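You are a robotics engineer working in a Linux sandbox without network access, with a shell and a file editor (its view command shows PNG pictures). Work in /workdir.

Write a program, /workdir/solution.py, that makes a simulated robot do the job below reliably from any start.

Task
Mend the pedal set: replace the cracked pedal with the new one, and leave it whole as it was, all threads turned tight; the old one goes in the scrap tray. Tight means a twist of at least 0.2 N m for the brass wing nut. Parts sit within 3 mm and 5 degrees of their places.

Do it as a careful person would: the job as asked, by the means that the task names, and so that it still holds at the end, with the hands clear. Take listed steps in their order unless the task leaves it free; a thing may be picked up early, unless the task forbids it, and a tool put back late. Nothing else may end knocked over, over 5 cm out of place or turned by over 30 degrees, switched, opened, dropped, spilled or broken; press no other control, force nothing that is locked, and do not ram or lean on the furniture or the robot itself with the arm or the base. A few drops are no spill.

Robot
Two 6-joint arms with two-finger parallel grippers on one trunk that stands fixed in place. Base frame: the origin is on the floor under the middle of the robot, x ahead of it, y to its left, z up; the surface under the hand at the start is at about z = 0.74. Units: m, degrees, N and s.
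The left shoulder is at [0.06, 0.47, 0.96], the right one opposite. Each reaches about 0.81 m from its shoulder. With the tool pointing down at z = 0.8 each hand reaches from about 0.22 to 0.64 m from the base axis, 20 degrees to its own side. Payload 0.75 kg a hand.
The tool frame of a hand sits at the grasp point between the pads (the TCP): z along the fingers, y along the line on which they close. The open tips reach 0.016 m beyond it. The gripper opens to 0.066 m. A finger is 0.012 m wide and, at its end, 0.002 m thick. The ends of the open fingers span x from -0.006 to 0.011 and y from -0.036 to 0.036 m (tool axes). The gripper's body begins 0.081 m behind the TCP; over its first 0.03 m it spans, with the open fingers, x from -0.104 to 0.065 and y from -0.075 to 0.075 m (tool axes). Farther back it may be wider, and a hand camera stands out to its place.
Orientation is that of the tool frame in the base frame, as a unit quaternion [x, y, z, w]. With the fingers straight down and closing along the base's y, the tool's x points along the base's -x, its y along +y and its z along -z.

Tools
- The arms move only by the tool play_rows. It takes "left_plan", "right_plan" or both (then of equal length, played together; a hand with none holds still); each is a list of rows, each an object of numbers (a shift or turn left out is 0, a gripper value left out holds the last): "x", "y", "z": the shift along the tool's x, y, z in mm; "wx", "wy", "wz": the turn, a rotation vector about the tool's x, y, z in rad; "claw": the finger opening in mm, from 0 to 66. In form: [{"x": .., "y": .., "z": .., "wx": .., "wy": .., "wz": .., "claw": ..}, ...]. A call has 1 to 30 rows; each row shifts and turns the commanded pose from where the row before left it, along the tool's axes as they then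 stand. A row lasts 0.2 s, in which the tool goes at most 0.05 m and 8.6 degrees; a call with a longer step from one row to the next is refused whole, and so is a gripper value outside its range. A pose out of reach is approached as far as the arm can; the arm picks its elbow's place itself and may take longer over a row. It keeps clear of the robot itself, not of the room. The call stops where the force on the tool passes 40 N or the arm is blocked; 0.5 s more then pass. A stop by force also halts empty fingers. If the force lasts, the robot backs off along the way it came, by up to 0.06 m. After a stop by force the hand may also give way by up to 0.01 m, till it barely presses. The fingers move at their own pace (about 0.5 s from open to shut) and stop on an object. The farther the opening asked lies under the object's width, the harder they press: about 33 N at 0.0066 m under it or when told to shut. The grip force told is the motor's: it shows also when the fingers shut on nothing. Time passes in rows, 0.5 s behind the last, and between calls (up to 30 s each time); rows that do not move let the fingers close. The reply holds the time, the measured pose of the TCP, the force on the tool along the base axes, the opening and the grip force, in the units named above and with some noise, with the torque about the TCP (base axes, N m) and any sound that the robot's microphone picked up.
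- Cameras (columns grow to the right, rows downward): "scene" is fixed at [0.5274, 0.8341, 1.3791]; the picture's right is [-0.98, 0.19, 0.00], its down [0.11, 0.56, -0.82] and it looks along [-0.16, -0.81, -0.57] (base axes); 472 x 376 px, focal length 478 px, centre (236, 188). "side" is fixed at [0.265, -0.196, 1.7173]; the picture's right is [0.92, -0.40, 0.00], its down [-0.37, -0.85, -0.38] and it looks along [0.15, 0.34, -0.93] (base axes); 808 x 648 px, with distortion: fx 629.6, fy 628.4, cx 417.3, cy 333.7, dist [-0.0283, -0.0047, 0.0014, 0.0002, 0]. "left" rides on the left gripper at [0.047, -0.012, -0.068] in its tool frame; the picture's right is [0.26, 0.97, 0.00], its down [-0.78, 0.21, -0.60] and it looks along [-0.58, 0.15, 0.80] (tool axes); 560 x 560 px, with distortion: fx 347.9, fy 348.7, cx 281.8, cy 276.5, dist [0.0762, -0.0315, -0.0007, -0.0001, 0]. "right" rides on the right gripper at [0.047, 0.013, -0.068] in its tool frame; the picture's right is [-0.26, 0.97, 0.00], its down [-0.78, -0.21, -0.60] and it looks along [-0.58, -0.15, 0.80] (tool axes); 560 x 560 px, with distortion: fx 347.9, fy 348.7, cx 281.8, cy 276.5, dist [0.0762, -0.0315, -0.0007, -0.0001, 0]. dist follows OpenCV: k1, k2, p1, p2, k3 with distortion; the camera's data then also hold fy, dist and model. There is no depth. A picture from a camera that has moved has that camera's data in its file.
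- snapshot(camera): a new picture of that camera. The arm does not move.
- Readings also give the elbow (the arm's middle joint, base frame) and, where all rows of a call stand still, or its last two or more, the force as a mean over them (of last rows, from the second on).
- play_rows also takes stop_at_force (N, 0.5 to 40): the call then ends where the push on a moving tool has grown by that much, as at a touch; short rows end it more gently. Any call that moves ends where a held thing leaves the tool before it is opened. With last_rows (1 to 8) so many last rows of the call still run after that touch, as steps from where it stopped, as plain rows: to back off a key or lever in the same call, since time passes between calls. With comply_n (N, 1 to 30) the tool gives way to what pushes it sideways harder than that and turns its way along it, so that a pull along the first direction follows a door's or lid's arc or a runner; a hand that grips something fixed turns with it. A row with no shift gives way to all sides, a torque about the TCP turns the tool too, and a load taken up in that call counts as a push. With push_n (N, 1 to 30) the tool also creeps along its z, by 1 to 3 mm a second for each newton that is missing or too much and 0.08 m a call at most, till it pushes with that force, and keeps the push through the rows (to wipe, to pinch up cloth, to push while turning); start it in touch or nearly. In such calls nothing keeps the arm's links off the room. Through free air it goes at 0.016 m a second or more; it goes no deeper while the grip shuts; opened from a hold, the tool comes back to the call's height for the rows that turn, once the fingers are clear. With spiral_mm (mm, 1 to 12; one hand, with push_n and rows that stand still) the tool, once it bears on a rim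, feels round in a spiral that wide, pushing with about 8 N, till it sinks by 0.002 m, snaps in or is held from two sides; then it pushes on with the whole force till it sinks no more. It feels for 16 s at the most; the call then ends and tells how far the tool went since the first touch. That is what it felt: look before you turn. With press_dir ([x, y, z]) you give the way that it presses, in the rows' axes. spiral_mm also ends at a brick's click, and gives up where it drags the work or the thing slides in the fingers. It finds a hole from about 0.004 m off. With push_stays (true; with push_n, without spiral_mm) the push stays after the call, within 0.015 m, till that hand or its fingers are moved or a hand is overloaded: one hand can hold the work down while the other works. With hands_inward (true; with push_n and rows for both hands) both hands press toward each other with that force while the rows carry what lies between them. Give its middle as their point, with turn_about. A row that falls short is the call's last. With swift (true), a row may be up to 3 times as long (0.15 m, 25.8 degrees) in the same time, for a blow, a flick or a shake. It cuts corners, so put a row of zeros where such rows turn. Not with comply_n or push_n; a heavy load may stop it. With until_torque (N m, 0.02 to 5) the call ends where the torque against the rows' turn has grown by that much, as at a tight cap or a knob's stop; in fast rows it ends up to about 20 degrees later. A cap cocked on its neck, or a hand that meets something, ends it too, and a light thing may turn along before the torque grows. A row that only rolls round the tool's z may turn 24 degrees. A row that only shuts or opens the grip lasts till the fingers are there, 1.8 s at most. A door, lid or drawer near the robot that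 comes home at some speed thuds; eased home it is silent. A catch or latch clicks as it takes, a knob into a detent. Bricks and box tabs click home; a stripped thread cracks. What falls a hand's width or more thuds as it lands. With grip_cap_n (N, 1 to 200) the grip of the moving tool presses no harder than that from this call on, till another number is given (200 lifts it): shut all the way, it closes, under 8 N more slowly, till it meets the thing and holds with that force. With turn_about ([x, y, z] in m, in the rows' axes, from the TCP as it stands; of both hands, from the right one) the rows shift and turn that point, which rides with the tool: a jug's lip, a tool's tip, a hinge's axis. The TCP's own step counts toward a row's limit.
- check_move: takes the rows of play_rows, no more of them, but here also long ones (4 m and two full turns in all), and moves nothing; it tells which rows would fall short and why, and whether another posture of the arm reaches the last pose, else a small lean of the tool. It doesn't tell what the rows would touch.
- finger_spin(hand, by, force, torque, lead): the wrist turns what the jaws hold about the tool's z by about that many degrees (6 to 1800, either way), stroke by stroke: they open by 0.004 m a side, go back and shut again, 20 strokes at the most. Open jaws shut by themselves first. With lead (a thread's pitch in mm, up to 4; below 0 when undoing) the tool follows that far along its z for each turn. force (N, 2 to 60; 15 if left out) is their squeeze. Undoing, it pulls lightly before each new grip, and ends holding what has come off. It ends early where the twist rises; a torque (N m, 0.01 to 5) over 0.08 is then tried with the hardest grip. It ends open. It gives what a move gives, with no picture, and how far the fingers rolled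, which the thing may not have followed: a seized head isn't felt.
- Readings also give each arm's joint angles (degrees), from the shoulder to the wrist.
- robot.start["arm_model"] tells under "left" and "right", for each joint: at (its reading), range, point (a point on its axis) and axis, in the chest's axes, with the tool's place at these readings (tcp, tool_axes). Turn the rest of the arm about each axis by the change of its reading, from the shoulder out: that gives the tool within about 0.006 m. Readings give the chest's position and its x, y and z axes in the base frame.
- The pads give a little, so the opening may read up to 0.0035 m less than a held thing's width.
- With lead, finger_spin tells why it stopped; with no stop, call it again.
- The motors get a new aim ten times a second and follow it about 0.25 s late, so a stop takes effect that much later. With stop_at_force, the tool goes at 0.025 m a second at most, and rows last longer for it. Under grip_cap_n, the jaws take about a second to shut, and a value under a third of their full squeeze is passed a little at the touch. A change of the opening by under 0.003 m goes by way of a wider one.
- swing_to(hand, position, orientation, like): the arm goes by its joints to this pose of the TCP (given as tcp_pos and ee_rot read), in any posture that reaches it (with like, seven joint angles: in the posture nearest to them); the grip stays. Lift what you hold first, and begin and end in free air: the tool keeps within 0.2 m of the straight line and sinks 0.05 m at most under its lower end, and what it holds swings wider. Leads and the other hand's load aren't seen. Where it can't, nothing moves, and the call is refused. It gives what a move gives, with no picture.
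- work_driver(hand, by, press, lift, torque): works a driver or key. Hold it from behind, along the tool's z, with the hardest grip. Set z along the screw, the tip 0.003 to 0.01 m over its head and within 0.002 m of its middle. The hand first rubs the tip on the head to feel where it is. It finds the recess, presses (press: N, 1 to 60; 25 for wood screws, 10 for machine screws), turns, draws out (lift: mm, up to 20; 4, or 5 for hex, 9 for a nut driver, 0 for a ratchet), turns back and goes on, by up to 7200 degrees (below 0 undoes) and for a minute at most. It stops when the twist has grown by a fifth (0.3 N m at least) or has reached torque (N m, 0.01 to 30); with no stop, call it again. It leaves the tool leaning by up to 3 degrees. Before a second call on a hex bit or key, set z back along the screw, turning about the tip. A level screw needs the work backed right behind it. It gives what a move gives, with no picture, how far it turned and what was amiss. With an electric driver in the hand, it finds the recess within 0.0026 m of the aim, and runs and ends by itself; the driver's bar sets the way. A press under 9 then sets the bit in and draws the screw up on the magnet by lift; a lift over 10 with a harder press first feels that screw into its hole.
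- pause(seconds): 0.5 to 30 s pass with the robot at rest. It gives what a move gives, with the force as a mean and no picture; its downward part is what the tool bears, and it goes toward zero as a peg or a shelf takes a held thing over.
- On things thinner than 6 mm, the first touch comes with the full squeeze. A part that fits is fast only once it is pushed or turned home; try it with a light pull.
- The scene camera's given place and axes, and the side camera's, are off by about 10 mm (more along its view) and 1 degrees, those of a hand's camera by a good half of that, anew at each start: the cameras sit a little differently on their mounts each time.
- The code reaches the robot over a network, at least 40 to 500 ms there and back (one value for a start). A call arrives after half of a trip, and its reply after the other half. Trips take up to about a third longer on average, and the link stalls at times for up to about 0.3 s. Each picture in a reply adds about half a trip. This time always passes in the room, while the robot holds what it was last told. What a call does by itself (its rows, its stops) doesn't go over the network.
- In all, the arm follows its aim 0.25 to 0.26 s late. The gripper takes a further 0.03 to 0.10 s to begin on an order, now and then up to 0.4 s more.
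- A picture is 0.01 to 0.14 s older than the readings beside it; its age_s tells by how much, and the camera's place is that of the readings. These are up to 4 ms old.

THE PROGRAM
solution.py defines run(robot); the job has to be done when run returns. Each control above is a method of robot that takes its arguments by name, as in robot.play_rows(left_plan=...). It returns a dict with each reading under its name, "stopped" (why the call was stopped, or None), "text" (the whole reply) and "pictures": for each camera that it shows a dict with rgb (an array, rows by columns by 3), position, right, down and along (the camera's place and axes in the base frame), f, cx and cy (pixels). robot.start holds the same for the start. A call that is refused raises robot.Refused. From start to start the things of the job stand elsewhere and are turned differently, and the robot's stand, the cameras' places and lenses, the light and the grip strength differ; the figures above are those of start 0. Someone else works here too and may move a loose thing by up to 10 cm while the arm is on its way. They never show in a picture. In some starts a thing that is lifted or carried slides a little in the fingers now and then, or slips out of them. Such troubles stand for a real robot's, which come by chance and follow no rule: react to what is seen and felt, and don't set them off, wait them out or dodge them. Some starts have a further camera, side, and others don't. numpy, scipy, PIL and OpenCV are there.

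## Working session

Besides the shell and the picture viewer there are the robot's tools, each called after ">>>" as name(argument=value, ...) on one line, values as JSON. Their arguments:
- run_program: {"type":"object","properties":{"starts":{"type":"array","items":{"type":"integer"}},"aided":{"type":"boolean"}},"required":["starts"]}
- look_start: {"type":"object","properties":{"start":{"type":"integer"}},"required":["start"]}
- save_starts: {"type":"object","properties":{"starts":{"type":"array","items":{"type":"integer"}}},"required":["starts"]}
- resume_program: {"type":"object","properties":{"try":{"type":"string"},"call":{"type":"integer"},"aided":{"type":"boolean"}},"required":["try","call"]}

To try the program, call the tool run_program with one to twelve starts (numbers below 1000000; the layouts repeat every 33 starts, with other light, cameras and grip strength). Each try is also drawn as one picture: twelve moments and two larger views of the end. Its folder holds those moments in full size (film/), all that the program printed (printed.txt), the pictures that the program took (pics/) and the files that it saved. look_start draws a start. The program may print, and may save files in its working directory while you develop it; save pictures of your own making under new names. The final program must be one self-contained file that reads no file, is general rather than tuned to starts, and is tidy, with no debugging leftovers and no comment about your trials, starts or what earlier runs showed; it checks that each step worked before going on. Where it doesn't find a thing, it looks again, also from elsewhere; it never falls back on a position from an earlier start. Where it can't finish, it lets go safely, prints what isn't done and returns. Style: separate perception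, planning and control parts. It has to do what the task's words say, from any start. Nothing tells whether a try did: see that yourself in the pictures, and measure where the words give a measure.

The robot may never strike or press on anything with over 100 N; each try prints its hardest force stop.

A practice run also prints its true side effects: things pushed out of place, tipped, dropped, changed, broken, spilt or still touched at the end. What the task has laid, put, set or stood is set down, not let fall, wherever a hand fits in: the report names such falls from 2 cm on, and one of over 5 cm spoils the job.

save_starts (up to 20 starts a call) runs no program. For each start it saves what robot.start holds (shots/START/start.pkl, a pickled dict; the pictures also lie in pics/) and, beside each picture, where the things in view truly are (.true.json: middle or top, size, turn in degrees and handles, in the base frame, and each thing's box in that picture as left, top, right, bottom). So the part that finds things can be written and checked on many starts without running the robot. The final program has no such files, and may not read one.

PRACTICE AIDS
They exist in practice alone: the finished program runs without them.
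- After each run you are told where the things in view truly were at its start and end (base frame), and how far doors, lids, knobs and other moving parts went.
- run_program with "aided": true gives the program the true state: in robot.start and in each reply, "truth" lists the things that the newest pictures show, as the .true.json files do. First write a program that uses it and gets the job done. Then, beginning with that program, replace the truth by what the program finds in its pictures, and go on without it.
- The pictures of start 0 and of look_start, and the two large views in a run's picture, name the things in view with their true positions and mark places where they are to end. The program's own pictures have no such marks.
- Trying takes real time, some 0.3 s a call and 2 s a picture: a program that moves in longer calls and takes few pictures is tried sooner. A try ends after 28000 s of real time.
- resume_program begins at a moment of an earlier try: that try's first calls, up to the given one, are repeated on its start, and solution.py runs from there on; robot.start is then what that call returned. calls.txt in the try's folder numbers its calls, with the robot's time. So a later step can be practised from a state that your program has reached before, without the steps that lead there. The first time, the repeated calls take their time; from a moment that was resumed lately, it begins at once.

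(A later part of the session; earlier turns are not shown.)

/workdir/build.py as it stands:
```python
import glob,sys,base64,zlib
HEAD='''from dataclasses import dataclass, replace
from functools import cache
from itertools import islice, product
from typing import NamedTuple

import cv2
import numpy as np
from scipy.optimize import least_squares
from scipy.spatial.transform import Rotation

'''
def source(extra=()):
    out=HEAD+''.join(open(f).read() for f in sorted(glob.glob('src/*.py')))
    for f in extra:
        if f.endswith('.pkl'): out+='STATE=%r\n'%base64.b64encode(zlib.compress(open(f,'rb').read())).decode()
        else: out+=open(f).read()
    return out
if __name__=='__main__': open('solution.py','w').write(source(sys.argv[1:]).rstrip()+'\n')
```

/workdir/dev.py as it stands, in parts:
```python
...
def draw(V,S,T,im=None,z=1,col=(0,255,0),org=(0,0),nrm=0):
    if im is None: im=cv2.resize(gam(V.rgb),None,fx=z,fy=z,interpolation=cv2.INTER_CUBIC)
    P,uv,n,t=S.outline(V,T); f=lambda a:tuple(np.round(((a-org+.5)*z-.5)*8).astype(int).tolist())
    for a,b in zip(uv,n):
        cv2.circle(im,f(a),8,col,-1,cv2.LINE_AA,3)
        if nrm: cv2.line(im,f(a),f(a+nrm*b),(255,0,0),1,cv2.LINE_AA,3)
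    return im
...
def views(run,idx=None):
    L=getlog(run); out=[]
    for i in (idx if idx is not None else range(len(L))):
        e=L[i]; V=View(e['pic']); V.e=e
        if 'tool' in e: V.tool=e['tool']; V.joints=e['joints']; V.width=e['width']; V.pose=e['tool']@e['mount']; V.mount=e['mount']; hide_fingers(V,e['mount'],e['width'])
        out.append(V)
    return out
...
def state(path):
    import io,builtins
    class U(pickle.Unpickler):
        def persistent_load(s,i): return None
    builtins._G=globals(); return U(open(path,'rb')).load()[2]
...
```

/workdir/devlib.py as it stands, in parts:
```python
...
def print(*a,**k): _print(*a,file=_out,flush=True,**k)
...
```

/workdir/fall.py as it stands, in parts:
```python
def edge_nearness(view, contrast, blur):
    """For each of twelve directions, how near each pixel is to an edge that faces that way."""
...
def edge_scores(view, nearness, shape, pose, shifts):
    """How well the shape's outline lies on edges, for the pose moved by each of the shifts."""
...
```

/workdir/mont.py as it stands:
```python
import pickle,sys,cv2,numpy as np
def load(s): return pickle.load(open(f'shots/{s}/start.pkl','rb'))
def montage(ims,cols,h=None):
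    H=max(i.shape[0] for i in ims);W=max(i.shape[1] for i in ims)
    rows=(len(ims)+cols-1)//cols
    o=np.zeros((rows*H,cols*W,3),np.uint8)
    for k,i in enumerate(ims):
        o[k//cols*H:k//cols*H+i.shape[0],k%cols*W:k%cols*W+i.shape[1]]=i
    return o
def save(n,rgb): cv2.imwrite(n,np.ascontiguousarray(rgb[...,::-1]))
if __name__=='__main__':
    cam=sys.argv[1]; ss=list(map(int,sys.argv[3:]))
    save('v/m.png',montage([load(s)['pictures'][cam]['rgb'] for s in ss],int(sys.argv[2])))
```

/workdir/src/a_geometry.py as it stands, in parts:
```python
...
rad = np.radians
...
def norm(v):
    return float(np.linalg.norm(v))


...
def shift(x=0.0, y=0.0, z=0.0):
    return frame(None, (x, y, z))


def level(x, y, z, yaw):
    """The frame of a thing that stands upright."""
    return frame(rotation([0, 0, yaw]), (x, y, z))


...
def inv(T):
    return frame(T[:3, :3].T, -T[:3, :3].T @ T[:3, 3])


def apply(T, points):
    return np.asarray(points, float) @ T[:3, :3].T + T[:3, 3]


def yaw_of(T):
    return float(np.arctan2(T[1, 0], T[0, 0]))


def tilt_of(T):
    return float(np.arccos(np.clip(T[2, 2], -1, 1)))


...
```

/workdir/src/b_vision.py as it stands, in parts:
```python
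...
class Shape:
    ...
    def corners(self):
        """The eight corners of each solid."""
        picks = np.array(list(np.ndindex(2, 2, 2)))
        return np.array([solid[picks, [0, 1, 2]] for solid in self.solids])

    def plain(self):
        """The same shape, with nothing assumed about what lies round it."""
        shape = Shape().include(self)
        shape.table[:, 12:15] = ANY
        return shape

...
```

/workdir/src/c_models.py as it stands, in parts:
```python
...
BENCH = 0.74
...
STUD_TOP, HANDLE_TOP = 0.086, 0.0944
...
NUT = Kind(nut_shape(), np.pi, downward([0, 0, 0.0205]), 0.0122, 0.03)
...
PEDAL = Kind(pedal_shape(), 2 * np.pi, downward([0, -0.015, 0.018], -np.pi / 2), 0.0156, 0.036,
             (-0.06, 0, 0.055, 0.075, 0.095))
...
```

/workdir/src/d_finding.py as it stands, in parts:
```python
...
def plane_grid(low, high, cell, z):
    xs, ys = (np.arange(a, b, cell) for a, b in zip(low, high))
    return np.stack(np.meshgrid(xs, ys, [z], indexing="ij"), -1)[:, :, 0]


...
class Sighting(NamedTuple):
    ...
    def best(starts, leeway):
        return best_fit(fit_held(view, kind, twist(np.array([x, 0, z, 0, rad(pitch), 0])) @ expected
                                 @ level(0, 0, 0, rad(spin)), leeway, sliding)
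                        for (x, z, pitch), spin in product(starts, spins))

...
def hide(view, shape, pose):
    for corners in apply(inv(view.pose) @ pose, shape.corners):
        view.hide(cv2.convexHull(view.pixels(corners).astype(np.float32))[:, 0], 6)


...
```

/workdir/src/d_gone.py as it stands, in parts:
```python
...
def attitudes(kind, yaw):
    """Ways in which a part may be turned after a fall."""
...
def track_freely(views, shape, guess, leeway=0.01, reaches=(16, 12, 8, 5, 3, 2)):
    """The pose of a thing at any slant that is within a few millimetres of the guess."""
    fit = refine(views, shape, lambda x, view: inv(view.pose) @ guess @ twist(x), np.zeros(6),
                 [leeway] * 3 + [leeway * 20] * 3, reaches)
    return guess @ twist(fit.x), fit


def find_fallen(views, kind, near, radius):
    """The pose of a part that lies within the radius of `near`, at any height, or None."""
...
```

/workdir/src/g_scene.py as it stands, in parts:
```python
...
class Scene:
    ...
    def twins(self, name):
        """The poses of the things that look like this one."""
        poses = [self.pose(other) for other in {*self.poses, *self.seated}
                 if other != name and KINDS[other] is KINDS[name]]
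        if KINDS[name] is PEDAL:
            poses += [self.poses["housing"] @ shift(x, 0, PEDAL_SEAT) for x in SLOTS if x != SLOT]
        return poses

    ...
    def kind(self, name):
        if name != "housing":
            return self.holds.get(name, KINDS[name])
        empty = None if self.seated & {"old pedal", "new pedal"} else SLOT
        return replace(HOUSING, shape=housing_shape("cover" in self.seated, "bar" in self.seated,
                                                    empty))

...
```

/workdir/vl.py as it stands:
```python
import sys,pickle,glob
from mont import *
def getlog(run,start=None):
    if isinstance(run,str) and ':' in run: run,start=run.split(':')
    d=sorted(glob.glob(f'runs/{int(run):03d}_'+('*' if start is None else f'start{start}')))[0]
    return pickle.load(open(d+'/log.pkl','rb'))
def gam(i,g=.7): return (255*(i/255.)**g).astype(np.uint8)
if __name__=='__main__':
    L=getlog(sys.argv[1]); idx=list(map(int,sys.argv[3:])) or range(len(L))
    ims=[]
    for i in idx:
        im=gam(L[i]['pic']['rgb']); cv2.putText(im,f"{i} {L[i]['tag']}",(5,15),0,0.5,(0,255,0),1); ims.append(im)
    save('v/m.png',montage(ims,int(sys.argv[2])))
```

View /workdir/v/a.png

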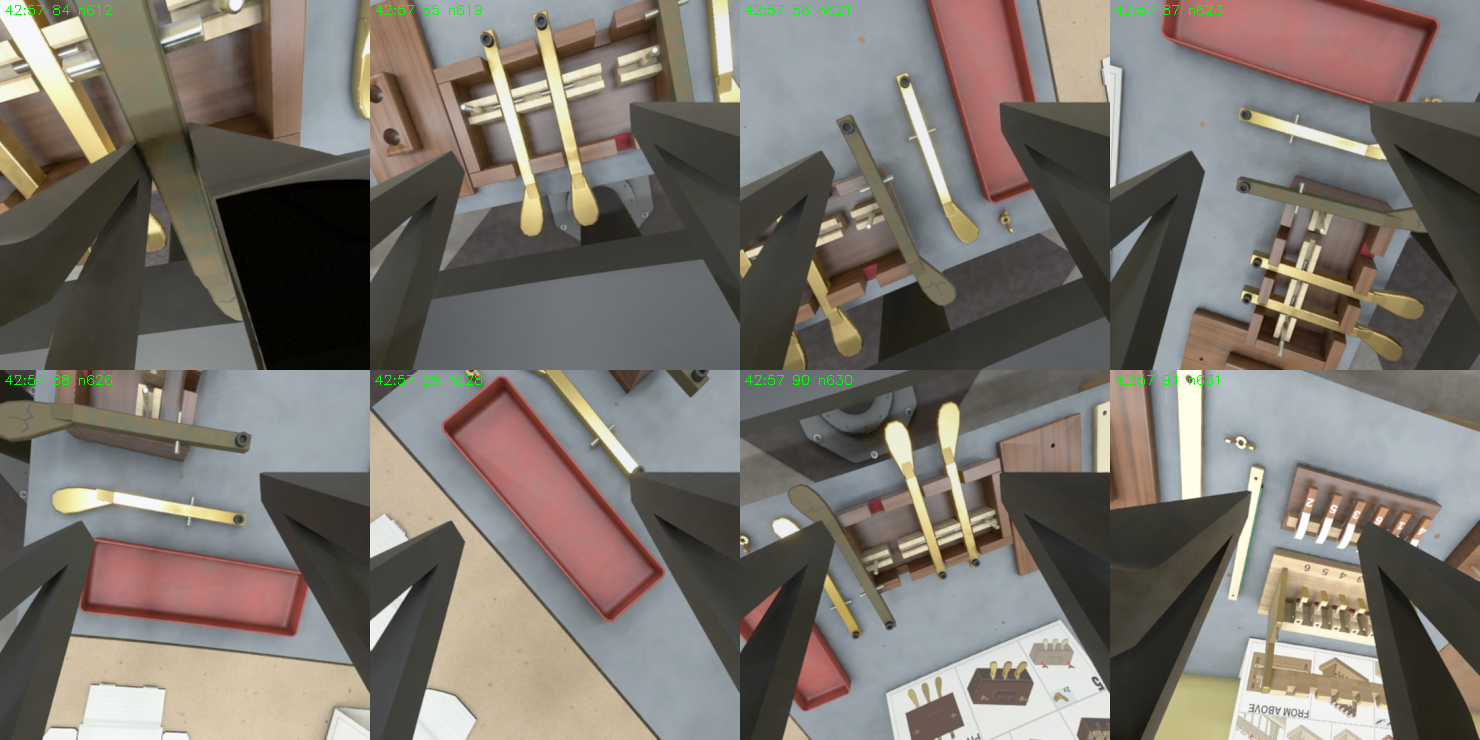

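```bash
cd /workdir; cp -r src src_bak8; cat > t52.py <<'E'
from dev import *
import dev,time
dev.DEBUG=1
J=state('runs/042_start57/state_drop613.pkl'); S=J.scene; arm,name,last=J.lost
V=views('42:57',[86,87,88])
print('last',last[:3,3],np.degrees([yaw_of(last),tilt_of(last)]))
c=PEDAL.shape.corners.reshape(-1,3); mid=(c.min(0)+c.max(0))/2; print('mid',mid,apply(last,mid),c.min(0),c.max(0))
for v in V:
    v.front=S.bench.front
    for t in S.twins(name): hide(v,PEDAL.shape,t)
t=time.time(); P=find_fallen(V,PEDAL,last,.12); print(time.time()-t)
g=level(.366,-.088,.8,rad(-86))@shift(-mid[0],-mid[1],0)
for d in (0,.01,-.01):
  Q,f=track_freely(V,PEDAL.shape.plain(),g@shift(d,0,0)); print(Q[:3,3],np.degrees([yaw_of(Q),tilt_of(Q)]),f.share,f.count,np.array(f.shares))
save('v/m.png',montage([draw(v,PEDAL.shape,inv(v.pose)@Q,draw(v,PEDAL.shape,inv(v.pose)@P,col=(255,0,0))) for v in V],3))
E
python3 t52.py; cat src/d_finding.py | sed -n 1,200p
```

```text
last [ 0.439 -0.153  0.848] [-89.194   1.08 ]
mid [ 0.006 -0.029  0.01 ] [ 0.409 -0.159  0.857] [-0.018 -0.152  0.   ] [0.03  0.093 0.021]
  fallen [ 537.615 -225.135  721.033] 58 100 0.69 249 [0.557 0.605 0.882]
27.865313053131104
[ 0.395 -0.085  0.795] [-86.511   1.382] 0.8869346733668342 353 [0.887 0.926 0.852]
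[ 0.395 -0.085  0.795] [-86.511   1.392] 0.8819095477386935 351 [0.887 0.917 0.844]
[ 0.395 -0.068  0.802] [-86.498   7.845] 0.3816793893129771 150 [0.319 0.439 0.397]
# ======================================================================================
# Perception: finding things on the bench and in the hand
# ======================================================================================

# The stretch of bench in front of the robot: least and greatest x and y.
ZONE = np.array([[0.255, -0.46], [0.66, 0.50]])
# How far a view's pose may be off (m, rad) with the joints' offsets known, and without.
STEADY, SHAKY = (0.0003, 0.0012), (0.006, 0.03)
HALF_TURN = level(0, 0, 0, np.pi)


def upright(pose):
    return level(*pose[:2, 3], BENCH, yaw_of(pose))


def lies_flat(pose):
    return pose[2, 3] < BENCH + 0.003 and tilt_of(pose) < rad(10)


def apart(A, B):
    """How far two poses of a thing differ over the bench, a hand's width from its middle."""
    ends = [[-0.09, 0, 0], [0.09, 0, 0]]
    return float(np.linalg.norm((apply(A, ends) - apply(B, ends))[:, :2], axis=1).max())


def plane_grid(low, high, cell, z):
    xs, ys = (np.arange(a, b, cell) for a, b in zip(low, high))
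    return np.stack(np.meshgrid(xs, ys, [z], indexing="ij"), -1)[:, :, 0]


def bench_likeness(view):
    """For each pixel: 1 where the grey-blue bench shows, -1 where a thing does, else 0."""
    eye = view.pose[:3, 3]
    known = view.free * (view.rays() @ [eye[2] - BENCH, 0, view.front + 0.003 - eye[0]] > 0)
    log = np.log(view.image + 10)
    warmth, light = log[..., 0] - log[..., 2], log.mean(2)
    uv = view.project(plane_grid(*ZONE, 0.006, BENCH).reshape(-1, 3))
    uv = uv[(sample(known, uv) > 0.9) & (abs(sample(light, uv) - 4.75) < 0.8)]
    if len(uv) < 20:
        return np.zeros_like(view.free)
    warmths, lights = sample(warmth, uv), sample(light, uv)
    bench = warmths < np.percentile(warmths, 12) + 0.06
    warmth, light = warmth - np.median(warmths[bench]), light - np.median(lights[bench])
    likeness = np.minimum.reduce([(0.15 - warmth) / 0.05, (0.42 - light) / 0.08,
                                  (light + 1.0) / 0.15])
    return (np.clip(likeness, -1, 1) * known).astype(np.float32)


def seen_from_above(view, image, grid):
    ahead = apply(inv(view.pose), grid)[..., 2] > 0.03
    return sample(image, view.project(grid)) * ahead


def front_edge(views):
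    """The x of the bench's front edge: the farthest step in colour that runs all along it."""
    grid, steps = plane_grid((0.15, -0.4), (0.4, 0.4), 0.004, BENCH), []
    for view in views:
        colour = sample(np.log(view.image + 10), view.project(grid))
        usable = ((seen_from_above(view, view.free, grid)[:-4] > 0.9)
                  & (seen_from_above(view, bench_likeness(view), grid)[4:] > 0.9))
        steps.append(np.where(usable, np.linalg.norm(colour[4:] - colour[:-4], axis=2), -1))
    steps = np.hstack(steps)
    seen, sharp = (steps >= 0).sum(1), (steps > 0.15).sum(1)
    rows = np.flatnonzero((sharp > 0.6 * seen) & (sharp > 60))
    return float(grid[rows[-1] + 1, 0, 0]) if len(rows) else None


def fill_hulls(mask, hulls, value=1):
    """Fill the convex hull of each set of (row, column) places."""
    for points in hulls:
        hull = cv2.convexHull(np.round(points[:, ::-1] * 16).astype(np.int32))
        cv2.fillConvexPoly(mask, hull, value, cv2.LINE_8, 4)
    return mask


def silhouette_matches(view, likeness, shape, guess, radius, yaws, count):
    """Poses near the guess in which the shape covers things and has bench all round it."""
    corners = shape.corners
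    extent = np.linalg.norm(corners[..., :2], axis=2).max()
    cell = float(np.clip(extent / 50, 0.001, 0.003))
    height = guess[2, 3] + corners[..., 2].max() * 0.45
    half = int((extent + corners[..., 2].max()) / cell) + 6
    steps = np.ceil(np.broadcast_to(radius, 2) / cell).astype(int)
    low = guess[:2, 3] - (steps + half) * cell
    grid = plane_grid(low, guess[:2, 3] + (steps + half + 0.5) * cell, cell, height)
    picture, eye = seen_from_above(view, likeness, grid).astype(np.float32), view.pose[:3, 3]
    scores = []
    for yaw in yaws:
        points = apply(level(*guess[:3, 3], yaw), corners) - eye
        points = eye[:2] + points[..., :2] * (height - eye[2]) / np.minimum(points[..., 2:], -0.01)
        inside = fill_hulls(np.zeros((2 * half + 1,) * 2, np.uint8),
                            (points - guess[:2, 3]) / cell + half)
        ring = cv2.dilate(inside, np.ones((9, 9), np.uint8)) - inside
        kernel = (ring / max(ring.sum(), 1) - inside / max(inside.sum(), 1)) / 2
        scores.append(cv2.matchTemplate(picture, kernel.astype(np.float32), cv2.TM_CCORR))
    scores = np.array(scores)
    offsets = (np.moveaxis(np.indices(scores.shape[1:]), 0, -1) - steps) * cell
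    scores -= 0.03 * np.linalg.norm(offsets / radius, axis=2)
    matches = []
    for _ in range(count):
        k, i, j = np.unravel_index(scores.argmax(), scores.shape)
        if scores[k, i, j] < 0.15:
            break
        matches.append(level(*(guess[:2, 3] + offsets[i, j]), guess[2, 3], yaws[k]))
        near = np.linalg.norm(offsets - offsets[i, j], axis=2) < extent / 2
        scores[(abs(wrap(yaws - yaws[k])) < rad(35))[:, None, None] & near] = -1
    return matches


def track(views, shape, guess, reaches=(12, 8, 5, 3, 2), jitter=STEADY, leeway=0.01):
    """The pose of an upright thing that is within a few millimetres of the guess."""
    def standing(x):
        return guess @ level(x[0], x[1], 0, x[2])

    fit = refine(views, shape, lambda x, view: inv(view.pose) @ standing(x), np.zeros(3),
                 [leeway, leeway, leeway * 20], reaches, jitter=jitter)
    return standing(fit.x), fit


def agreement(view, likeness, shape, placing):
    """How well the shape covers things and has bench round it, and how much of it is in sight."""
    corners = apply(placing, shape.corners)
    corners = corners[corners[..., 2].min(1) > 0.02]
    border = 140
    hulls = np.clip(view.pixels(corners)[..., ::-1], -2000, 2000) + border
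    likeness = np.pad(likeness, border)
    inside = fill_hulls(np.zeros(likeness.shape, np.uint8), hulls)
    width = int(np.clip(0.008 * view.focal[0] / norm(placing[:3, 3]), 4, 20))
    ring = cv2.dilate(inside, np.ones((2 * width + 1,) * 2, np.uint8)) - inside
    inside, ring = likeness[inside > 0], likeness[ring > 0]
    known = np.count_nonzero(inside)
    score = ring.sum() / max(np.count_nonzero(ring), 1) - inside.sum() / max(known, 1)
    return score / 2, known / max(len(inside), 1)


class Sighting(NamedTuple):
    pose: np.ndarray      # the thing's frame in the base frame
    placing: np.ndarray   # the same in camera axes
    whole: float          # how much of it is in sight


def find(view, kind, guess=None, radius=0.13, turn=np.pi, jitter=STEADY, twins=()):
    """Where a thing stands on the bench, near the guess and not where a twin does, or None."""
    if guess is None:
        guess, radius = level(*ZONE.mean(0), BENCH, 0), (ZONE[1] - ZONE[0]) / 2
    likeness = bench_likeness(view)
    turn = min(turn, kind.period / 2)
    yaws = yaw_of(guess) + np.arange(-turn, turn, rad(4))
    poses = silhouette_matches(view, likeness, kind.shape, guess, radius, yaws, 4)
    best, found = 0.0, None
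    for pose in poses:
        yaws = yaw_of(pose) + rad(np.arange(-6, 6.1, 1.5))
        for pose in silhouette_matches(view, likeness, kind.shape, pose, 0.025, yaws, 1):
            pose, fit = track([view], kind.shape, pose, jitter=jitter)
            score, whole = agreement(view, likeness, kind.shape, fit.placings[0])
            merit = score + 0.5 * fit.share + 0.2 * whole
            if DEBUG > 2: print('   cand %.2f whole %.2f share %.2f n %d' % (score, whole, fit.share, fit.count), pose[:2, 3] * 1e3, '%.0f' % np.degrees(yaw_of(pose)))
            sure = score > 0.55 and fit.share > max(0.4, 1.2 - score) and fit.count >= 35
            if sure and merit > best and all(norm((pose - T)[:3, 3]) > 0.015 for T in twins):
                best, found = merit, Sighting(pose, fit.placings[0], whole)
    return found


def right_way_round(views, housing):
    """The housing's pose, or that turned by half, whichever has the pedals where they show."""
    maps = [bench_likeness(view) for view in views]
    return max((housing, housing @ HALF_TURN), key=lambda pose: sum(
        agreement(view, likeness, HOUSING.shape, inv(view.pose) @ pose)[0]
        for view, likeness in zip(views, maps)))


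def dull_slots(view, housing):
    """The slots whose pedals show in the view and have lost their shine, as a cracked one has."""
    eye, shine = apply(inv(housing), view.pose[:3, 3]), {}
    for slot in SLOTS:
        pad = np.array([[1.2 * slot, y, PEDAL_SEAT + 0.0064] for y in (-0.12, -0.135)])
        uv = view.project(apply(housing, pad))
        if sample(view.free, uv).min() > 0.9 and not HOUSING.shape.hidden(pad, eye).any():
            shine[slot] = sample(view.image[..., 0], uv).mean()
    return [slot for slot, value in shine.items() if value < 0.5 * max(shine.values())]


def by_pins(view, placing):
    """A pedal's frame in tool axes, shifted along it to where its pins show, or None.

    The pins mirror what is round them, and are best known by the white streak along each.
    """
    def streak(side):
        across = side * np.linspace(0.012, 0.0165, 6)[:, None]
        uv = view.project(apply(pose, top + np.stack(np.broadcast_arrays(across, along, 0), -1)))
        white = ((sample(view.image[..., 2], uv) / 255) ** 1.5).mean(0)
        white = cv2.GaussianBlur(white[None], (0, 0), 1.5)[0]
        seen = cv2.erode(sample(view.free, uv).min(0)[None], np.ones((1, 13)))[0] > 0.9
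        beside = np.maximum(np.roll(white, 6), np.roll(white, -6))
        return np.where(seen, white - beside, np.nan)[8:-8]

    pose, along, axis = view.tool @ placing, np.arange(-0.018, 0.018, 0.0002), [0, PIVOT_Y, 0.006]
    to_eye = unit(apply(inv(pose), view.pose[:3, 3]) - axis)
    top = axis + 0.0027 * unit((to_eye + pose[2, :3]) * [0, 1, 1])
    both = np.array([streak(-1), streak(1)])
```

View /workdir/v/m.png

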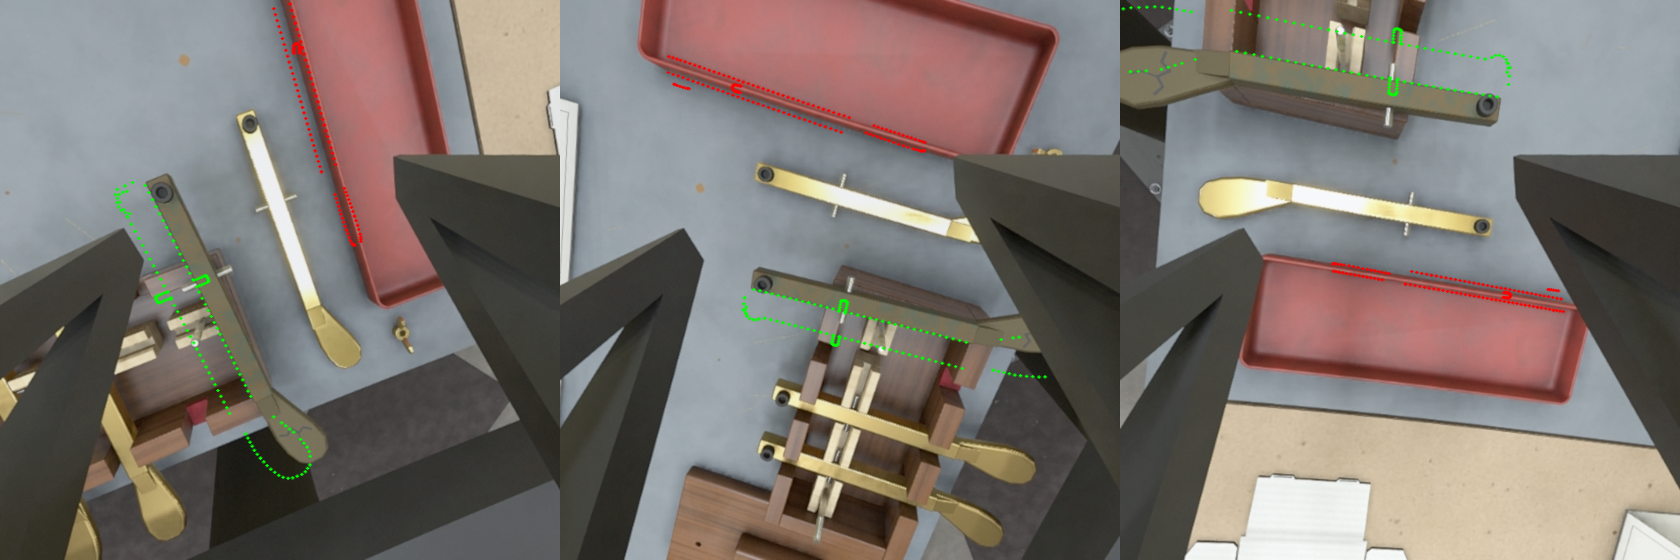

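```bash
cd /workdir; cat > t53.py <<'E'
from dev import *
import dev,time
J=state('runs/042_start57/state_drop613.pkl'); S=J.scene; arm,name,near=J.lost
views_=views('42:57',[86,87,88]); kind=PEDAL; radius=.12
for v in views_:
    v.front=S.bench.front
    for t in S.twins(name): hide(v,PEDAL.shape,t)
shape, step = kind.shape.plain(), 0.004 if kind is NUT else 0.011
corners = shape.corners.reshape(-1, 3)
middle = (corners.min(0) + corners.max(0)) / 2
centre = np.r_[apply(near, middle)[:2], BENCH]
shifts = np.concatenate([plane_grid([-radius] * 2, [radius] * 2, step, z).reshape(-1, 3) for z in np.arange(0.006, HANDLE_TOP + 0.015, step)])
t=time.time()
maps, starts = [edge_nearness(view, 800 * step) for view in views_], []
T=level(.395,-.085,.795,rad(-86.5)); tm=apply(T,middle); best=[]
for turn in attitudes(kind, yaw_of(near)):
    pose = shift(*centre) @ turn @ shift(*-middle)
    above = shifts[shifts[:, 2] + apply(pose, corners)[:, 2].min() > BENCH - step]
    if len(above):
        scores = sum(edge_scores(*pair, shape, pose, above) for pair in zip(views_, maps))
        starts.append((scores.max(), shift(*above[scores.argmax()]) @ pose))
        d=np.linalg.norm(centre+above-tm,axis=1)<.02
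        if d.any(): best.append((scores[d].max(),np.degrees([yaw_of(pose),tilt_of(pose)])))
print(time.time()-t)
for s,p in sorted(starts,key=lambda s:-s[0])[:45]: print('%.2f'%s,apply(p,middle),np.degrees([yaw_of(p),tilt_of(p)]).round())
print(sorted(best,key=lambda b:-b[0])[:6])
print('true',[edge_scores(*pair, shape, T, np.zeros((1,3))) for pair in zip(views_, maps)])
save('v/m.png',montage([np.repeat((np.clip(m.max(0),0,1)*255).astype(np.uint8)[...,None],3,2) for m in maps],3))
E
python3 t53.py; grep -n "find_fallen" t*.py fall.py | head -20; grep -n "fallen" runs/0[34]*/trace.txt | cut -c1-140
```

```text
23.467718839645386
1.78 [ 0.477 -0.219  0.751] [-133.   82.]
1.69 [ 0.477 -0.219  0.751] [-119.   84.]
1.66 [ 0.477 -0.219  0.751] [-124.   83.]
1.64 [ 0.477 -0.218  0.751] [-123.   79.]
1.63 [ 0.476 -0.219  0.751] [-122.   83.]
1.62 [ 0.487 -0.207  0.752] [173.  90.]
1.62 [ 0.477 -0.218  0.762] [-140.   80.]
1.61 [ 0.476 -0.219  0.751] [-104.   81.]
1.60 [ 0.477 -0.218  0.762] [-133.   80.]
1.60 [ 0.476 -0.206  0.764] [ 83. 103.]
1.60 [ 0.478 -0.219  0.762] [-150.   84.]
1.59 [ 0.477 -0.219  0.752] [169.  91.]
1.59 [ 0.477 -0.207  0.763] [71. 93.]
1.57 [ 0.477 -0.218  0.75 ] [-106.   75.]
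1.57 [ 0.468 -0.208  0.784] [-161.   81.]
1.57 [ 0.476 -0.219  0.752] [-155.   89.]
1.57 [ 0.477 -0.218  0.751] [-114.   76.]
1.57 [ 0.467 -0.208  0.784] [-153.   82.]
1.55 [ 0.465 -0.209  0.763] [90. 94.]
1.55 [ 0.466 -0.219  0.752] [-178.   90.]
1.54 [ 0.477 -0.218  0.75 ] [-102.   73.]
1.54 [ 0.476 -0.207  0.752] [165.  90.]
1.54 [ 0.468 -0.207  0.783] [-157.   80.]
1.53 [ 0.477 -0.207  0.763] [48. 91.]
1.52 [ 0.488 -0.208  0.763] [-28.  88.]
1.52 [ 0.477 -0.206  0.764] [86. 98.]
1.51 [ 0.476 -0.219  0.763] [-45.  89.]
1.51 [ 0.465 -0.208  0.774] [-19.  89.]
1.51 [ 0.477 -0.219  0.751] [-132.   84.]
1.50 [ 0.476 -0.219  0.751] [-110.   86.]
1.50 [ 0.476 -0.218  0.762] [-93.  80.]
1.49 [ 0.465 -0.219  0.762] [-79.  84.]
1.49 [ 0.477 -0.219  0.752] [-171.   90.]
1.48 [ 0.478 -0.219  0.751] [-141.   85.]
1.47 [ 0.476 -0.206  0.764] [104. 102.]
1.47 [ 0.476 -0.208  0.762] [-71.  80.]
1.46 [ 0.477 -0.22   0.752] [127.  95.]
1.46 [ 0.465 -0.208  0.774] [-53.  87.]
1.46 [ 0.476 -0.208  0.762] [-111.   84.]
1.46 [ 0.474 -0.207  0.785] [175.  92.]
1.46 [ 0.477 -0.207  0.763] [-11.  89.]
1.45 [ 0.477 -0.206  0.764] [93. 98.]
1.45 [ 0.476 -0.218  0.762] [-78.  77.]
1.44 [ 0.476 -0.208  0.762] [-92.  83.]
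1.44 [ 0.477 -0.219  0.762] [-83.  81.]
[(np.float32(1.2308857), array([-167.19 ,   87.578])), (np.float32(1.2304084), array([-87.884,   8.581])), (np.float32(1.2237242), array([-86.191,   8.586])), (np.float32(1.223473), array([-85.535,   3.799])), (np.float32(1.220639), array([90.142, 93.592])), (np.float32(1.2181723), array([-86.883,   3.76 ]))]
true [array([0.432], dtype=float32), array([0.361], dtype=float32), array([0.425], dtype=float32)]
t37.py:9:    p,fit=find_fallen(V,kind,last); print(time.time()-t,p[:3,:3]*100,fit.shares)
t51.py:9:t=time.time(); P=find_fallen(V,PEDAL,last,.12); print(time.time()-t, np.degrees(yaw_of(last)))
t52.py:11:t=time.time(); P=find_fallen(V,PEDAL,last,.12); print(time.time()-t)
fall.py:45:def find_fallen(views, kind, last, contrast=ANY):
runs/031_start8/trace.txt:1:  fallen [339.47 328.88 757.25] 174 180 0.94 163 [0.92 0.95 0.95] 8 next 0.78
runs/031_start8/trace.txt:2:  fallen [339.69 328.66 757.87] -6 179 0.92 276 [0.85 0.95 0.98 0.95 0.89] 9 next 0.74
runs/031_start8/trace.txt:13:  fallen [334.55 328.87 758.43] 172 180 0.98 179 [1.   1.   0.94] 7 next 0.79
runs/031_start8/trace.txt:14:  fallen [334.18 328.47 758.97] 172 180 0.96 300 [1.   1.   0.94 1.   0.89] 9 next 0.75
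runs/031_start8/trace.txt:22:  fallen [353.8  300.81 749.33] 90 119 0.95 173 [0.98 0.97 0.9 ] 8 next 0.61
runs/031_start8/trace.txt:23:  fallen [353.55 300.67 749.77] 90 120 0.95 289 [1.   0.97 0.84 0.97 0.98] 9 next 0.63
runs/031_start8/trace.txt:31:  fallen [362.32 299.05 750.07] 95 119 0.96 177 [0.9  1.   0.98] 6 next 0.64
runs/031_start8/trace.txt:32:  fallen [362.56 299.07 750.32] 95 120 0.96 292 [0.86 1.   0.97 0.97 1.  ] 9 next 0.59
runs/031_start8/trace.txt:42:  fallen [372.88 298.9  750.98] 107 120 0.98 181 [0.97 0.98 0.98] 4 next 0.75
runs/031_start8/trace.txt:43:  fallen [372.74 298.84 750.96] 107 120 0.98 302 [0.95 1.   0.98 0.97 0.98] 8 next 0.62
runs/031_start8/trace.txt:51:  fallen [387.58 298.12 749.12] 85 119 0.96 173 [1.   0.87 1.  ] 7 next 0.57
runs/031_start8/trace.txt:52:  fallen [387.74 298.32 749.85] 85 120 0.97 295 [1.   0.89 1.   0.98 0.98] 9 next 0.64
runs/031_start8/trace.txt:60:  fallen [400.42 301.74 749.74] 88 120 0.95 174 [0.88 0.98 0.98] 6 next 0.65
runs/031_start8/trace.txt:61:  fallen [400.68 301.73 750.37] 88 121 0.96 293 [0.89 0.98 0.98 0.93 1.  ] 7 next 0.58
runs/031_start8/trace.txt:69:  fallen [408.97 300.68 749.69] 91 120 0.97 172 [1.   0.95 0.95] 7 next 0.62
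runs/031_start8/trace.txt:70:  fallen [409.19 300.61 749.97] 92 120 0.96 289 [1.   0.95 0.95 0.93 0.98] 9 next 0.57
runs/032_start8/trace.txt:1:  fallen [385.2  324.23 737.22] -30 0 0.97 249 [0.96 0.99 0.97] 13 next 0.75
runs/032_start8/trace.txt:2:  fallen [385.42 324.1  737.81] 150 1 0.96 404 [0.96 0.99 0.95 0.95 0.92] 18 next 0.73
runs/033_start8/trace.txt:10:  fallen [393.39 246.11 737.56] -149 2 0.96 232 [0.97 0.93 0.99] 13 next 0.75
runs/033_start8/trace.txt:11:  fallen [393.7  246.07 738.21] -149 1 0.96 392 [0.97 0.94 0.97 0.9  0.99] 18 next 0.74
runs/033_start8/trace.txt:32:  fallen [389.14 276.12 737.51] 89 2 0.97 228 [0.98 0.96 0.99] 13 next 0.77
runs/033_start8/trace.txt:33:  fallen [389.03 275.96 738.23] -91 1 0.96 389 [0.99 0.95 0.97 0.95 0.94] 19 next 0.76
runs/034_start8/trace.txt:11:  fallen [384.25 284.39 750.33] -52 119 0.96 180 [1.   0.9  0.98] 3 next 0.66
runs/034_start8/trace.txt:12:  fallen [384.13 284.06 749.79] -52 119 0.95 297 [1.   0.9  0.98 0.97 0.92] 9 next 0.60
runs/034_start8/trace.txt:20:  fallen [463.31 283.1  745.83] -121 92 0.97 201 [0.94 1.   0.98] 7 next 0.63
runs/034_start8/trace.txt:21:  fallen [463.25 282.87 745.04] -121 91 0.94 349 [0.94 1.   0.98 0.9  0.9 ] 9 next 0.54
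runs/034_start8/trace.txt:31:  fallen [466.85 276.25 744.15] -86 93 0.93 195 [0.93 0.96 0.91] 7 next 0.68
runs/034_start8/trace.txt:32:  fallen [466.73 276.6  744.85] -86 92 0.90 308 [0.92 0.93 0.94 0.81 0.9 ] 8 next 0.61
runs/034_start8/trace.txt:42:  fallen [461.86 272.07 749.56] -45 120 0.96 175 [0.95 0.98 0.94] 2 next 0.67
runs/034_start8/trace.txt:43:  fallen [461.98 272.06 750.24] -45 120 0.96 293 [0.95 0.98 0.94 0.97 0.95] 5 next 0.68
runs/034_start8/trace.txt:51:  fallen [470.95 293.19 750.28] -90 120 0.98 178 [0.97 0.97 1.  ] 7 next 0.77
runs/034_start8/trace.txt:52:  fallen [470.52 293.23 750.01] -91 121 0.97 296 [0.98 0.97 0.98 0.93 1.  ] 7 next 0.62
runs/034_start8/trace.txt:74:  fallen [359.66 175.19 815.81] 30 36 0.00 0 [0. 0. 0.] 1 next 0.00
runs/034_start8/trace.txt:85:  fallen [439.29  51.33 857.51] 87 175 0.81 21 [0.   0.81 0.  ] 3 next 0.00
runs/034_start8/trace.txt:90:  fallen [434.66 305.09 815.81] 30 36 0.00 0 [0. 0. 0.] 1 next 0.00
runs/034_start8/trace.txt:94:  fallen [284.66 305.09 815.81] 30 36 0.00 0 [0. 0. 0.] 1 next 0.00
runs/034_start8/trace.txt:100:  fallen [291.23 156.53 792.24] -24 172 0.86 57 [0.   0.86 0.  ] 1 next 0.00
runs/034_start8/trace.txt:106:  fallen [434.66  45.28 815.81] 30 36 0.00 0 [0.] 1 next 0.00
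runs/035_start8/trace.txt:11:  fallen [399.2  295.92 738.51] -30 1 0.97 238 [0.99 0.93 0.99] 13 next 0.72
runs/035_start8/trace.txt:12:  fallen [399.14 295.76 738.5 ] -30 1 0.97 401 [0.99 0.93 0.99 0.98 0.97] 18 next 0.77
runs/035_start8/trace.txt:31:  fallen [309.01 375.59 738.72] 45 8 0.70 167 [0.68 0.67 0.74] 7 next 0.68
runs/035_start8/trace.txt:32:  fallen [311.01 373.26 750.92] -142 125 0.92 259 [0.97 0.95 0.89 0.89 0.9 ] 4 next 0.63
runs/035_start8/trace.txt:40:  fallen [352.03 371.04 749.79] -30 121 0.96 177 [1.   0.91 0.98] 3 next 0.70
runs/035_start8/trace.txt:41:  fallen [352.04 371.19 749.92] -30 120 0.96 292 [1.   0.89 0.97 0.93 1.  ] 5 next 0.74
runs/035_start8/trace.txt:49:  fallen [359.34 176.19 812.21] 108 0 0.94 219 [0.95 0.93 0.93] 9 next 0.72
runs/035_start8/trace.txt:50:  fallen [359.12 175.95 812.23] -71 1 0.95 372 [0.99 0.95 0.91 0.92 0.98] 13 next 0.68
runs/035_start8/trace.txt:70:  fallen [384.71 263.72 750.01] -133 118 0.97 179 [1.   0.95 0.95] 4 next 0.60
runs/035_start8/trace.txt:71:  fallen [384.46 263.73 750.51] -134 118 0.97 303 [0.98 0.98 0.95 0.95 1.  ] 7 next 0.60
runs/035_start8/trace.txt:79:  fallen [384.99 292.93 749.66] 90 120 0.97 178 [1.  1.  0.9] 7 next 0.67
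runs/035_start8/trace.txt:80:  fallen [384.75 292.88 749.98] 90 120 0.97 295 [1.   1.   0.93 0.95 0.97] 9 next 0.60
runs/035_start8/trace.txt:88:  fallen [360.49 176.96 812.12] -75 1 0.93 217 [0.91 0.96 0.92] 11 next 0.69
runs/035_start8/trace.txt:89:  fallen [360.24 176.8  812.15] 106 0 0.92 366 [0.92 0.93 0.91 0.88 0.99] 15 next 0.70
runs/035_start8/trace.txt:109:  fallen [408.78 263.82 737.61] -85 2 0.99 239 [0.99 0.99 1.  ] 11 next 0.81
runs/035_start8/trace.txt:110:  fallen [408.67 263.7  738.18] -85 2 0.98 395 [0.99 0.99 1.   0.94 0.96] 18 next 0.77
runs/035_start8/trace.txt:129:  fallen [335.83 350.11 751.11] -146 120 0.89 162 [0.92 0.85 0.89] 1 next 0.80
runs/035_start8/trace.txt:130:  fallen [335.19 349.96 751.2 ] -147 120 0.92 281 [0.92 0.81 0.92 0.97 0.97] 4 next 0.69
runs/035_start8/trace.txt:138:  fallen [352.92 347.91 749.64] 1 119 0.95 173 [0.98 0.9  0.97] 8 next 0.61
runs/035_start8/trace.txt:139:  fallen [352.65 347.89 749.65] 0 119 0.93 284 [0.97 0.89 0.95 0.92 0.95] 9 next 0.60
runs/035_start8/trace.txt:146:  fallen [357.7  355.99 745.01] 32 88 0.90 189 [0.82 0.96 0.92] 5 next 0.67
runs/035_start8/trace.txt:147:  fallen [357.84 356.26 745.04] 32 90 0.86 302 [0.85 0.94 0.9  0.75 0.86] 8 next 0.56
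runs/035_start8/trace.txt:154:  fallen [350.62 360.67 737.42] 44 1 0.95 241 [0.92 0.95 0.98] 11 next 0.76
runs/035_start8/trace.txt:155:  fallen [350.48 360.51 737.89] 45 1 0.95 398 [0.91 0.91 0.98 0.97 0.96] 18 next 0.78
runs/036_start23/trace.txt:151:  fallen [371.68  23.46 784.58] -91 2 0.98 405 [0.98 0.99 0.97] 30 next 0.58
runs/037_start27/trace.txt:18:  fallen [353.34 -79.46 740.18] -91 4 0.72 271 [0.6  0.83 0.76] 10 next 0.30
runs/037_start27/trace.txt:43:  fallen [369.69 -99.67 770.46] 65 13 0.72 305 [0.79 0.63 0.73] 5 next 0.57
runs/037_start27/trace.txt:58:  fallen [ 272.48 -179.28  733.12] 111 2 0.76 277 [0.72 0.79 0.78] 6 next 0.63
runs/037_start27/trace.txt:110:  fallen [380.23 244.82 761.02] -153 11 0.93 414 [0.95 0.95 0.9 ] 26 next 0.86
runs/037_start27/trace.txt:131:  fallen [377.63 162.5  789.9 ] -121 24 0.95 503 [0.96 0.94 0.95] 6 next 0.58
runs/037_start27/trace.txt:147:  fallen [375.23 -94.27 786.92] 88 21 0.89 378 [0.89 0.86 0.91] 5 next 0.52
runs/037_start27/trace.txt:166:  fallen [ 270.57 -150.95  734.19] 91 0 0.71 235 [0.68 0.72 0.73] 11 next 0.22
runs/038_start27/trace.txt:19:  fallen [379.94 -19.72 797.23] -91 1 0.74 277 [0.71 0.81 0.7 ] 30 next 0.38
runs/038_start27/trace.txt:51:  fallen [374.59 271.87 786.9 ] -138 6 1.00 432 [1. 1. 1.] 29 next 0.52
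runs/038_start27/trace.txt:79:  fallen [367.43 168.83 822.85] -122 17 0.98 485 [0.98 0.97 0.98] 24 next 0.00
runs/038_start27/trace.txt:111:  fallen [361.36 -24.34 748.34] 176 8 0.58 201 [0.27 0.75 0.7 ] 1 next 0.51
runs/038_start27/trace.txt:116:  fallen [411.78  59.89 738.71] 179 10 0.54 161 [0.62 0.4  0.6 ] 1 next 0.47
runs/038_start27/trace.txt:117:  fallen [415.84  47.35 765.76] -178 63 0.54 173 [0.54 0.66 0.42] 1 next 0.49
runs/038_start27/trace.txt:118:  fallen [368.58   0.93 785.64] 172 45 0.62 199 [0.72 0.53 0.64] 1 next 0.56
runs/039_start41/trace.txt:24:  fallen [570.22 -55.76 736.46] -96 1 0.78 289 [0.64 0.8  0.89] 13 next 0.68
runs/039_start41/trace.txt:148:  fallen [351.54 -99.98 739.14] -67 2 0.96 242 [0.98 0.94 0.96] 12 next 0.83
runs/039_start41/trace.txt:149:  fallen [350.81 -99.13 737.86] 113 2 0.95 397 [0.94 0.93 0.97 0.93 0.96] 15 next 0.77
runs/042_start57/trace.txt:67:  fallen [580.66 -41.33 734.04] -35 1 0.76 323 [0.59 0.91 0.77]
runs/042_start57/trace.txt:232:  fallen [ 537.62 -225.14  721.03] 58 100 0.69 249 [0.56 0.6  0.88]
runs/042_start59/trace.txt:151:  fallen [363.21  26.32 795.67] -90 0 0.88 490 [0.87 0.88 0.9 ]
```

View /workdir/v/m.png

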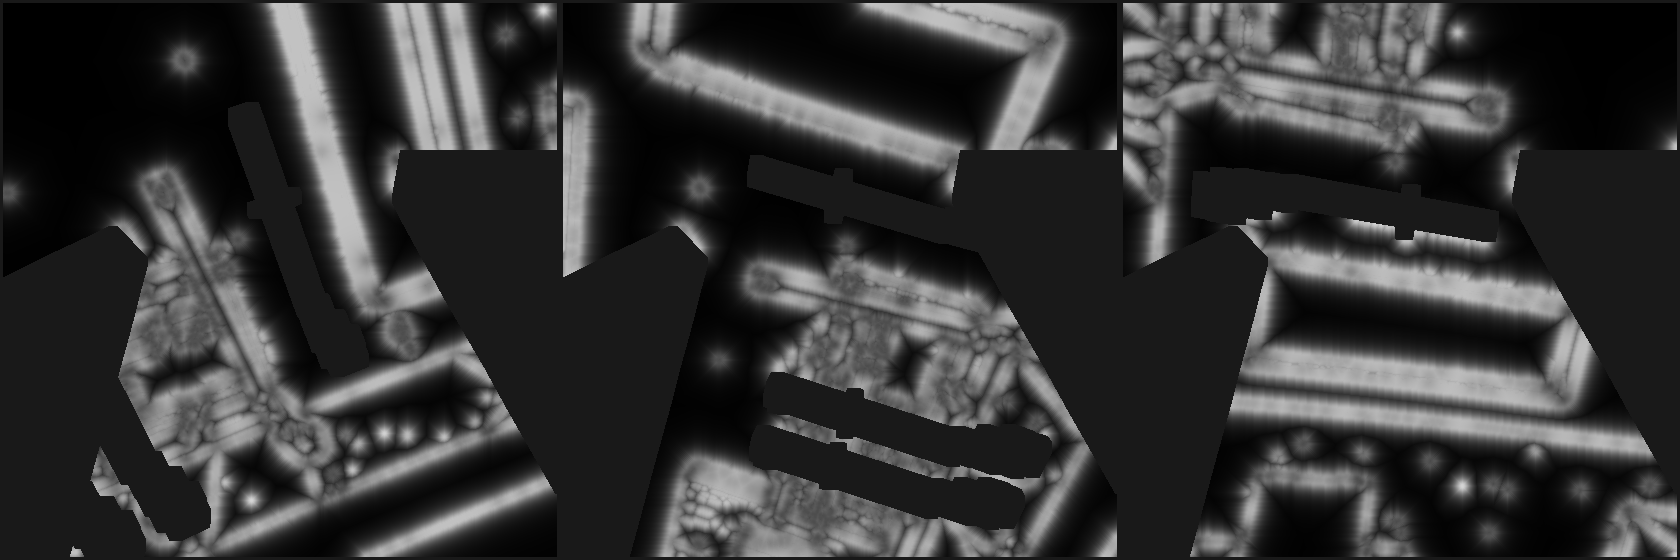

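```bash
cd /workdir; ls runs/*/state_drop*.pkl; python3 - <<'E'
from dev import *
for f in sorted(glob.glob('runs/03[6-9]*/state_drop*.pkl')+glob.glob('runs/04*/state_drop*.pkl')):
    r=f.split('/')[1]; run='%d:%s'%(int(r[:3]),r.split('start')[1]); n=int(f.split('drop')[1][:-4])
    try:
        J=state(f); L=getlog(run)
        print(f,J.lost[1],J.lost[2][:3,3],[(i,e['n']) for i,e in enumerate(L) if n<e['n']<n+25])
    except Exception as e: print(f,repr(e))
E
```

```text
runs/030_start19/state_drop448.pkl
runs/030_start22/state_drop482.pkl
runs/030_start23/state_drop355.pkl
runs/030_start8/state_drop264.pkl
runs/030_start8/state_drop924.pkl
runs/033_start8/state_drop317.pkl
runs/033_start8/state_drop375.pkl
runs/034_start8/state_drop324.pkl
runs/034_start8/state_drop395.pkl
runs/034_start8/state_drop427.pkl
runs/035_start8/state_drop322.pkl
runs/035_start8/state_drop375.pkl
runs/035_start8/state_drop499.pkl
runs/035_start8/state_drop635.pkl
runs/035_start8/state_drop690.pkl
runs/035_start8/state_drop749.pkl
runs/035_start8/state_drop775.pkl
runs/036_start23/state_drop453.pkl
runs/037_start27/state_drop478.pkl
runs/037_start27/state_drop565.pkl
runs/037_start27/state_drop680.pkl
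runs/037_start27/state_drop730.pkl
runs/037_start27/state_drop805.pkl
runs/038_start27/state_drop480.pkl
runs/038_start27/state_drop540.pkl
runs/038_start27/state_drop602.pkl
runs/038_start27/state_drop679.pkl
runs/039_start41/state_drop420.pkl
runs/039_start41/state_drop57.pkl
runs/042_start57/state_drop182.pkl
runs/042_start57/state_drop613.pkl
runs/042_start59/state_drop345.pkl
runs/036_start23/state_drop453.pkl bar [0.372 0.022 0.838] [(53, 459), (54, 462), (55, 464), (56, 467)]
runs/037_start27/state_drop478.pkl new pedal [ 0.374 -0.014  0.843] [(6, 484), (7, 486), (8, 489), (9, 491), (10, 494), (11, 495), (12, 496), (13, 501)]
runs/037_start27/state_drop565.pkl new pedal [ 0.372 -0.094  0.748] [(32, 571), (33, 573), (34, 576), (35, 579), (36, 588)]
runs/037_start27/state_drop680.pkl bar [0.375 0.248 0.838] [(49, 686), (50, 688), (51, 691), (52, 695), (53, 700), (54, 702), (55, 704)]
runs/037_start27/state_drop730.pkl cover [0.371 0.158 0.835] [(61, 736), (62, 738), (63, 741), (64, 744), (65, 750), (66, 752), (67, 754)]
runs/037_start27/state_drop805.pkl new pedal [ 0.375 -0.097  0.75 ] [(84, 811), (85, 813), (86, 816), (87, 819), (88, 827)]
runs/038_start27/state_drop480.pkl new pedal [ 0.378 -0.021  0.842] [(7, 486), (8, 488), (9, 490), (10, 493), (11, 496), (12, 502), (13, 504)]
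runs/038_start27/state_drop540.pkl bar [0.378 0.269 0.837] [(23, 546), (24, 548), (25, 550), (26, 553), (27, 557)]
runs/038_start27/state_drop602.pkl cover [0.371 0.166 0.836] [(37, 608), (38, 611), (39, 613), (40, 616), (41, 619), (42, 621), (43, 623), (44, 625)]
runs/038_start27/state_drop679.pkl new pedal [ 0.362 -0.042  0.842] [(60, 685), (61, 687), (62, 689), (63, 691), (64, 693), (65, 695), (66, 697), (67, 699), (68, 701), (69, 703)]
runs/039_start41/state_drop420.pkl right nut [ 0.351 -0.1    0.748] [(54, 426), (55, 428), (56, 430), (57, 432), (58, 434), (59, 436), (60, 438), (61, 442), (62, 443)]
runs/039_start41/state_drop57.pkl new pedal [ 0.573 -0.056  0.837] [(21, 63), (22, 65), (23, 67), (24, 70), (25, 72), (26, 75)]
runs/042_start57/state_drop182.pkl new pedal [ 0.594 -0.057  0.746] [(38, 190), (39, 192), (40, 195), (41, 198), (42, 200), (43, 204)]
runs/042_start57/state_drop613.pkl old pedal [ 0.439 -0.153  0.848] [(85, 619), (86, 621), (87, 623), (88, 626), (89, 628), (90, 630), (91, 631), (92, 632)]
runs/042_start59/state_drop345.pkl cover [0.364 0.026 0.841] [(51, 351), (52, 353), (53, 355), (54, 358), (55, 360), (56, 362), (57, 364), (58, 366), (59, 368)]
```

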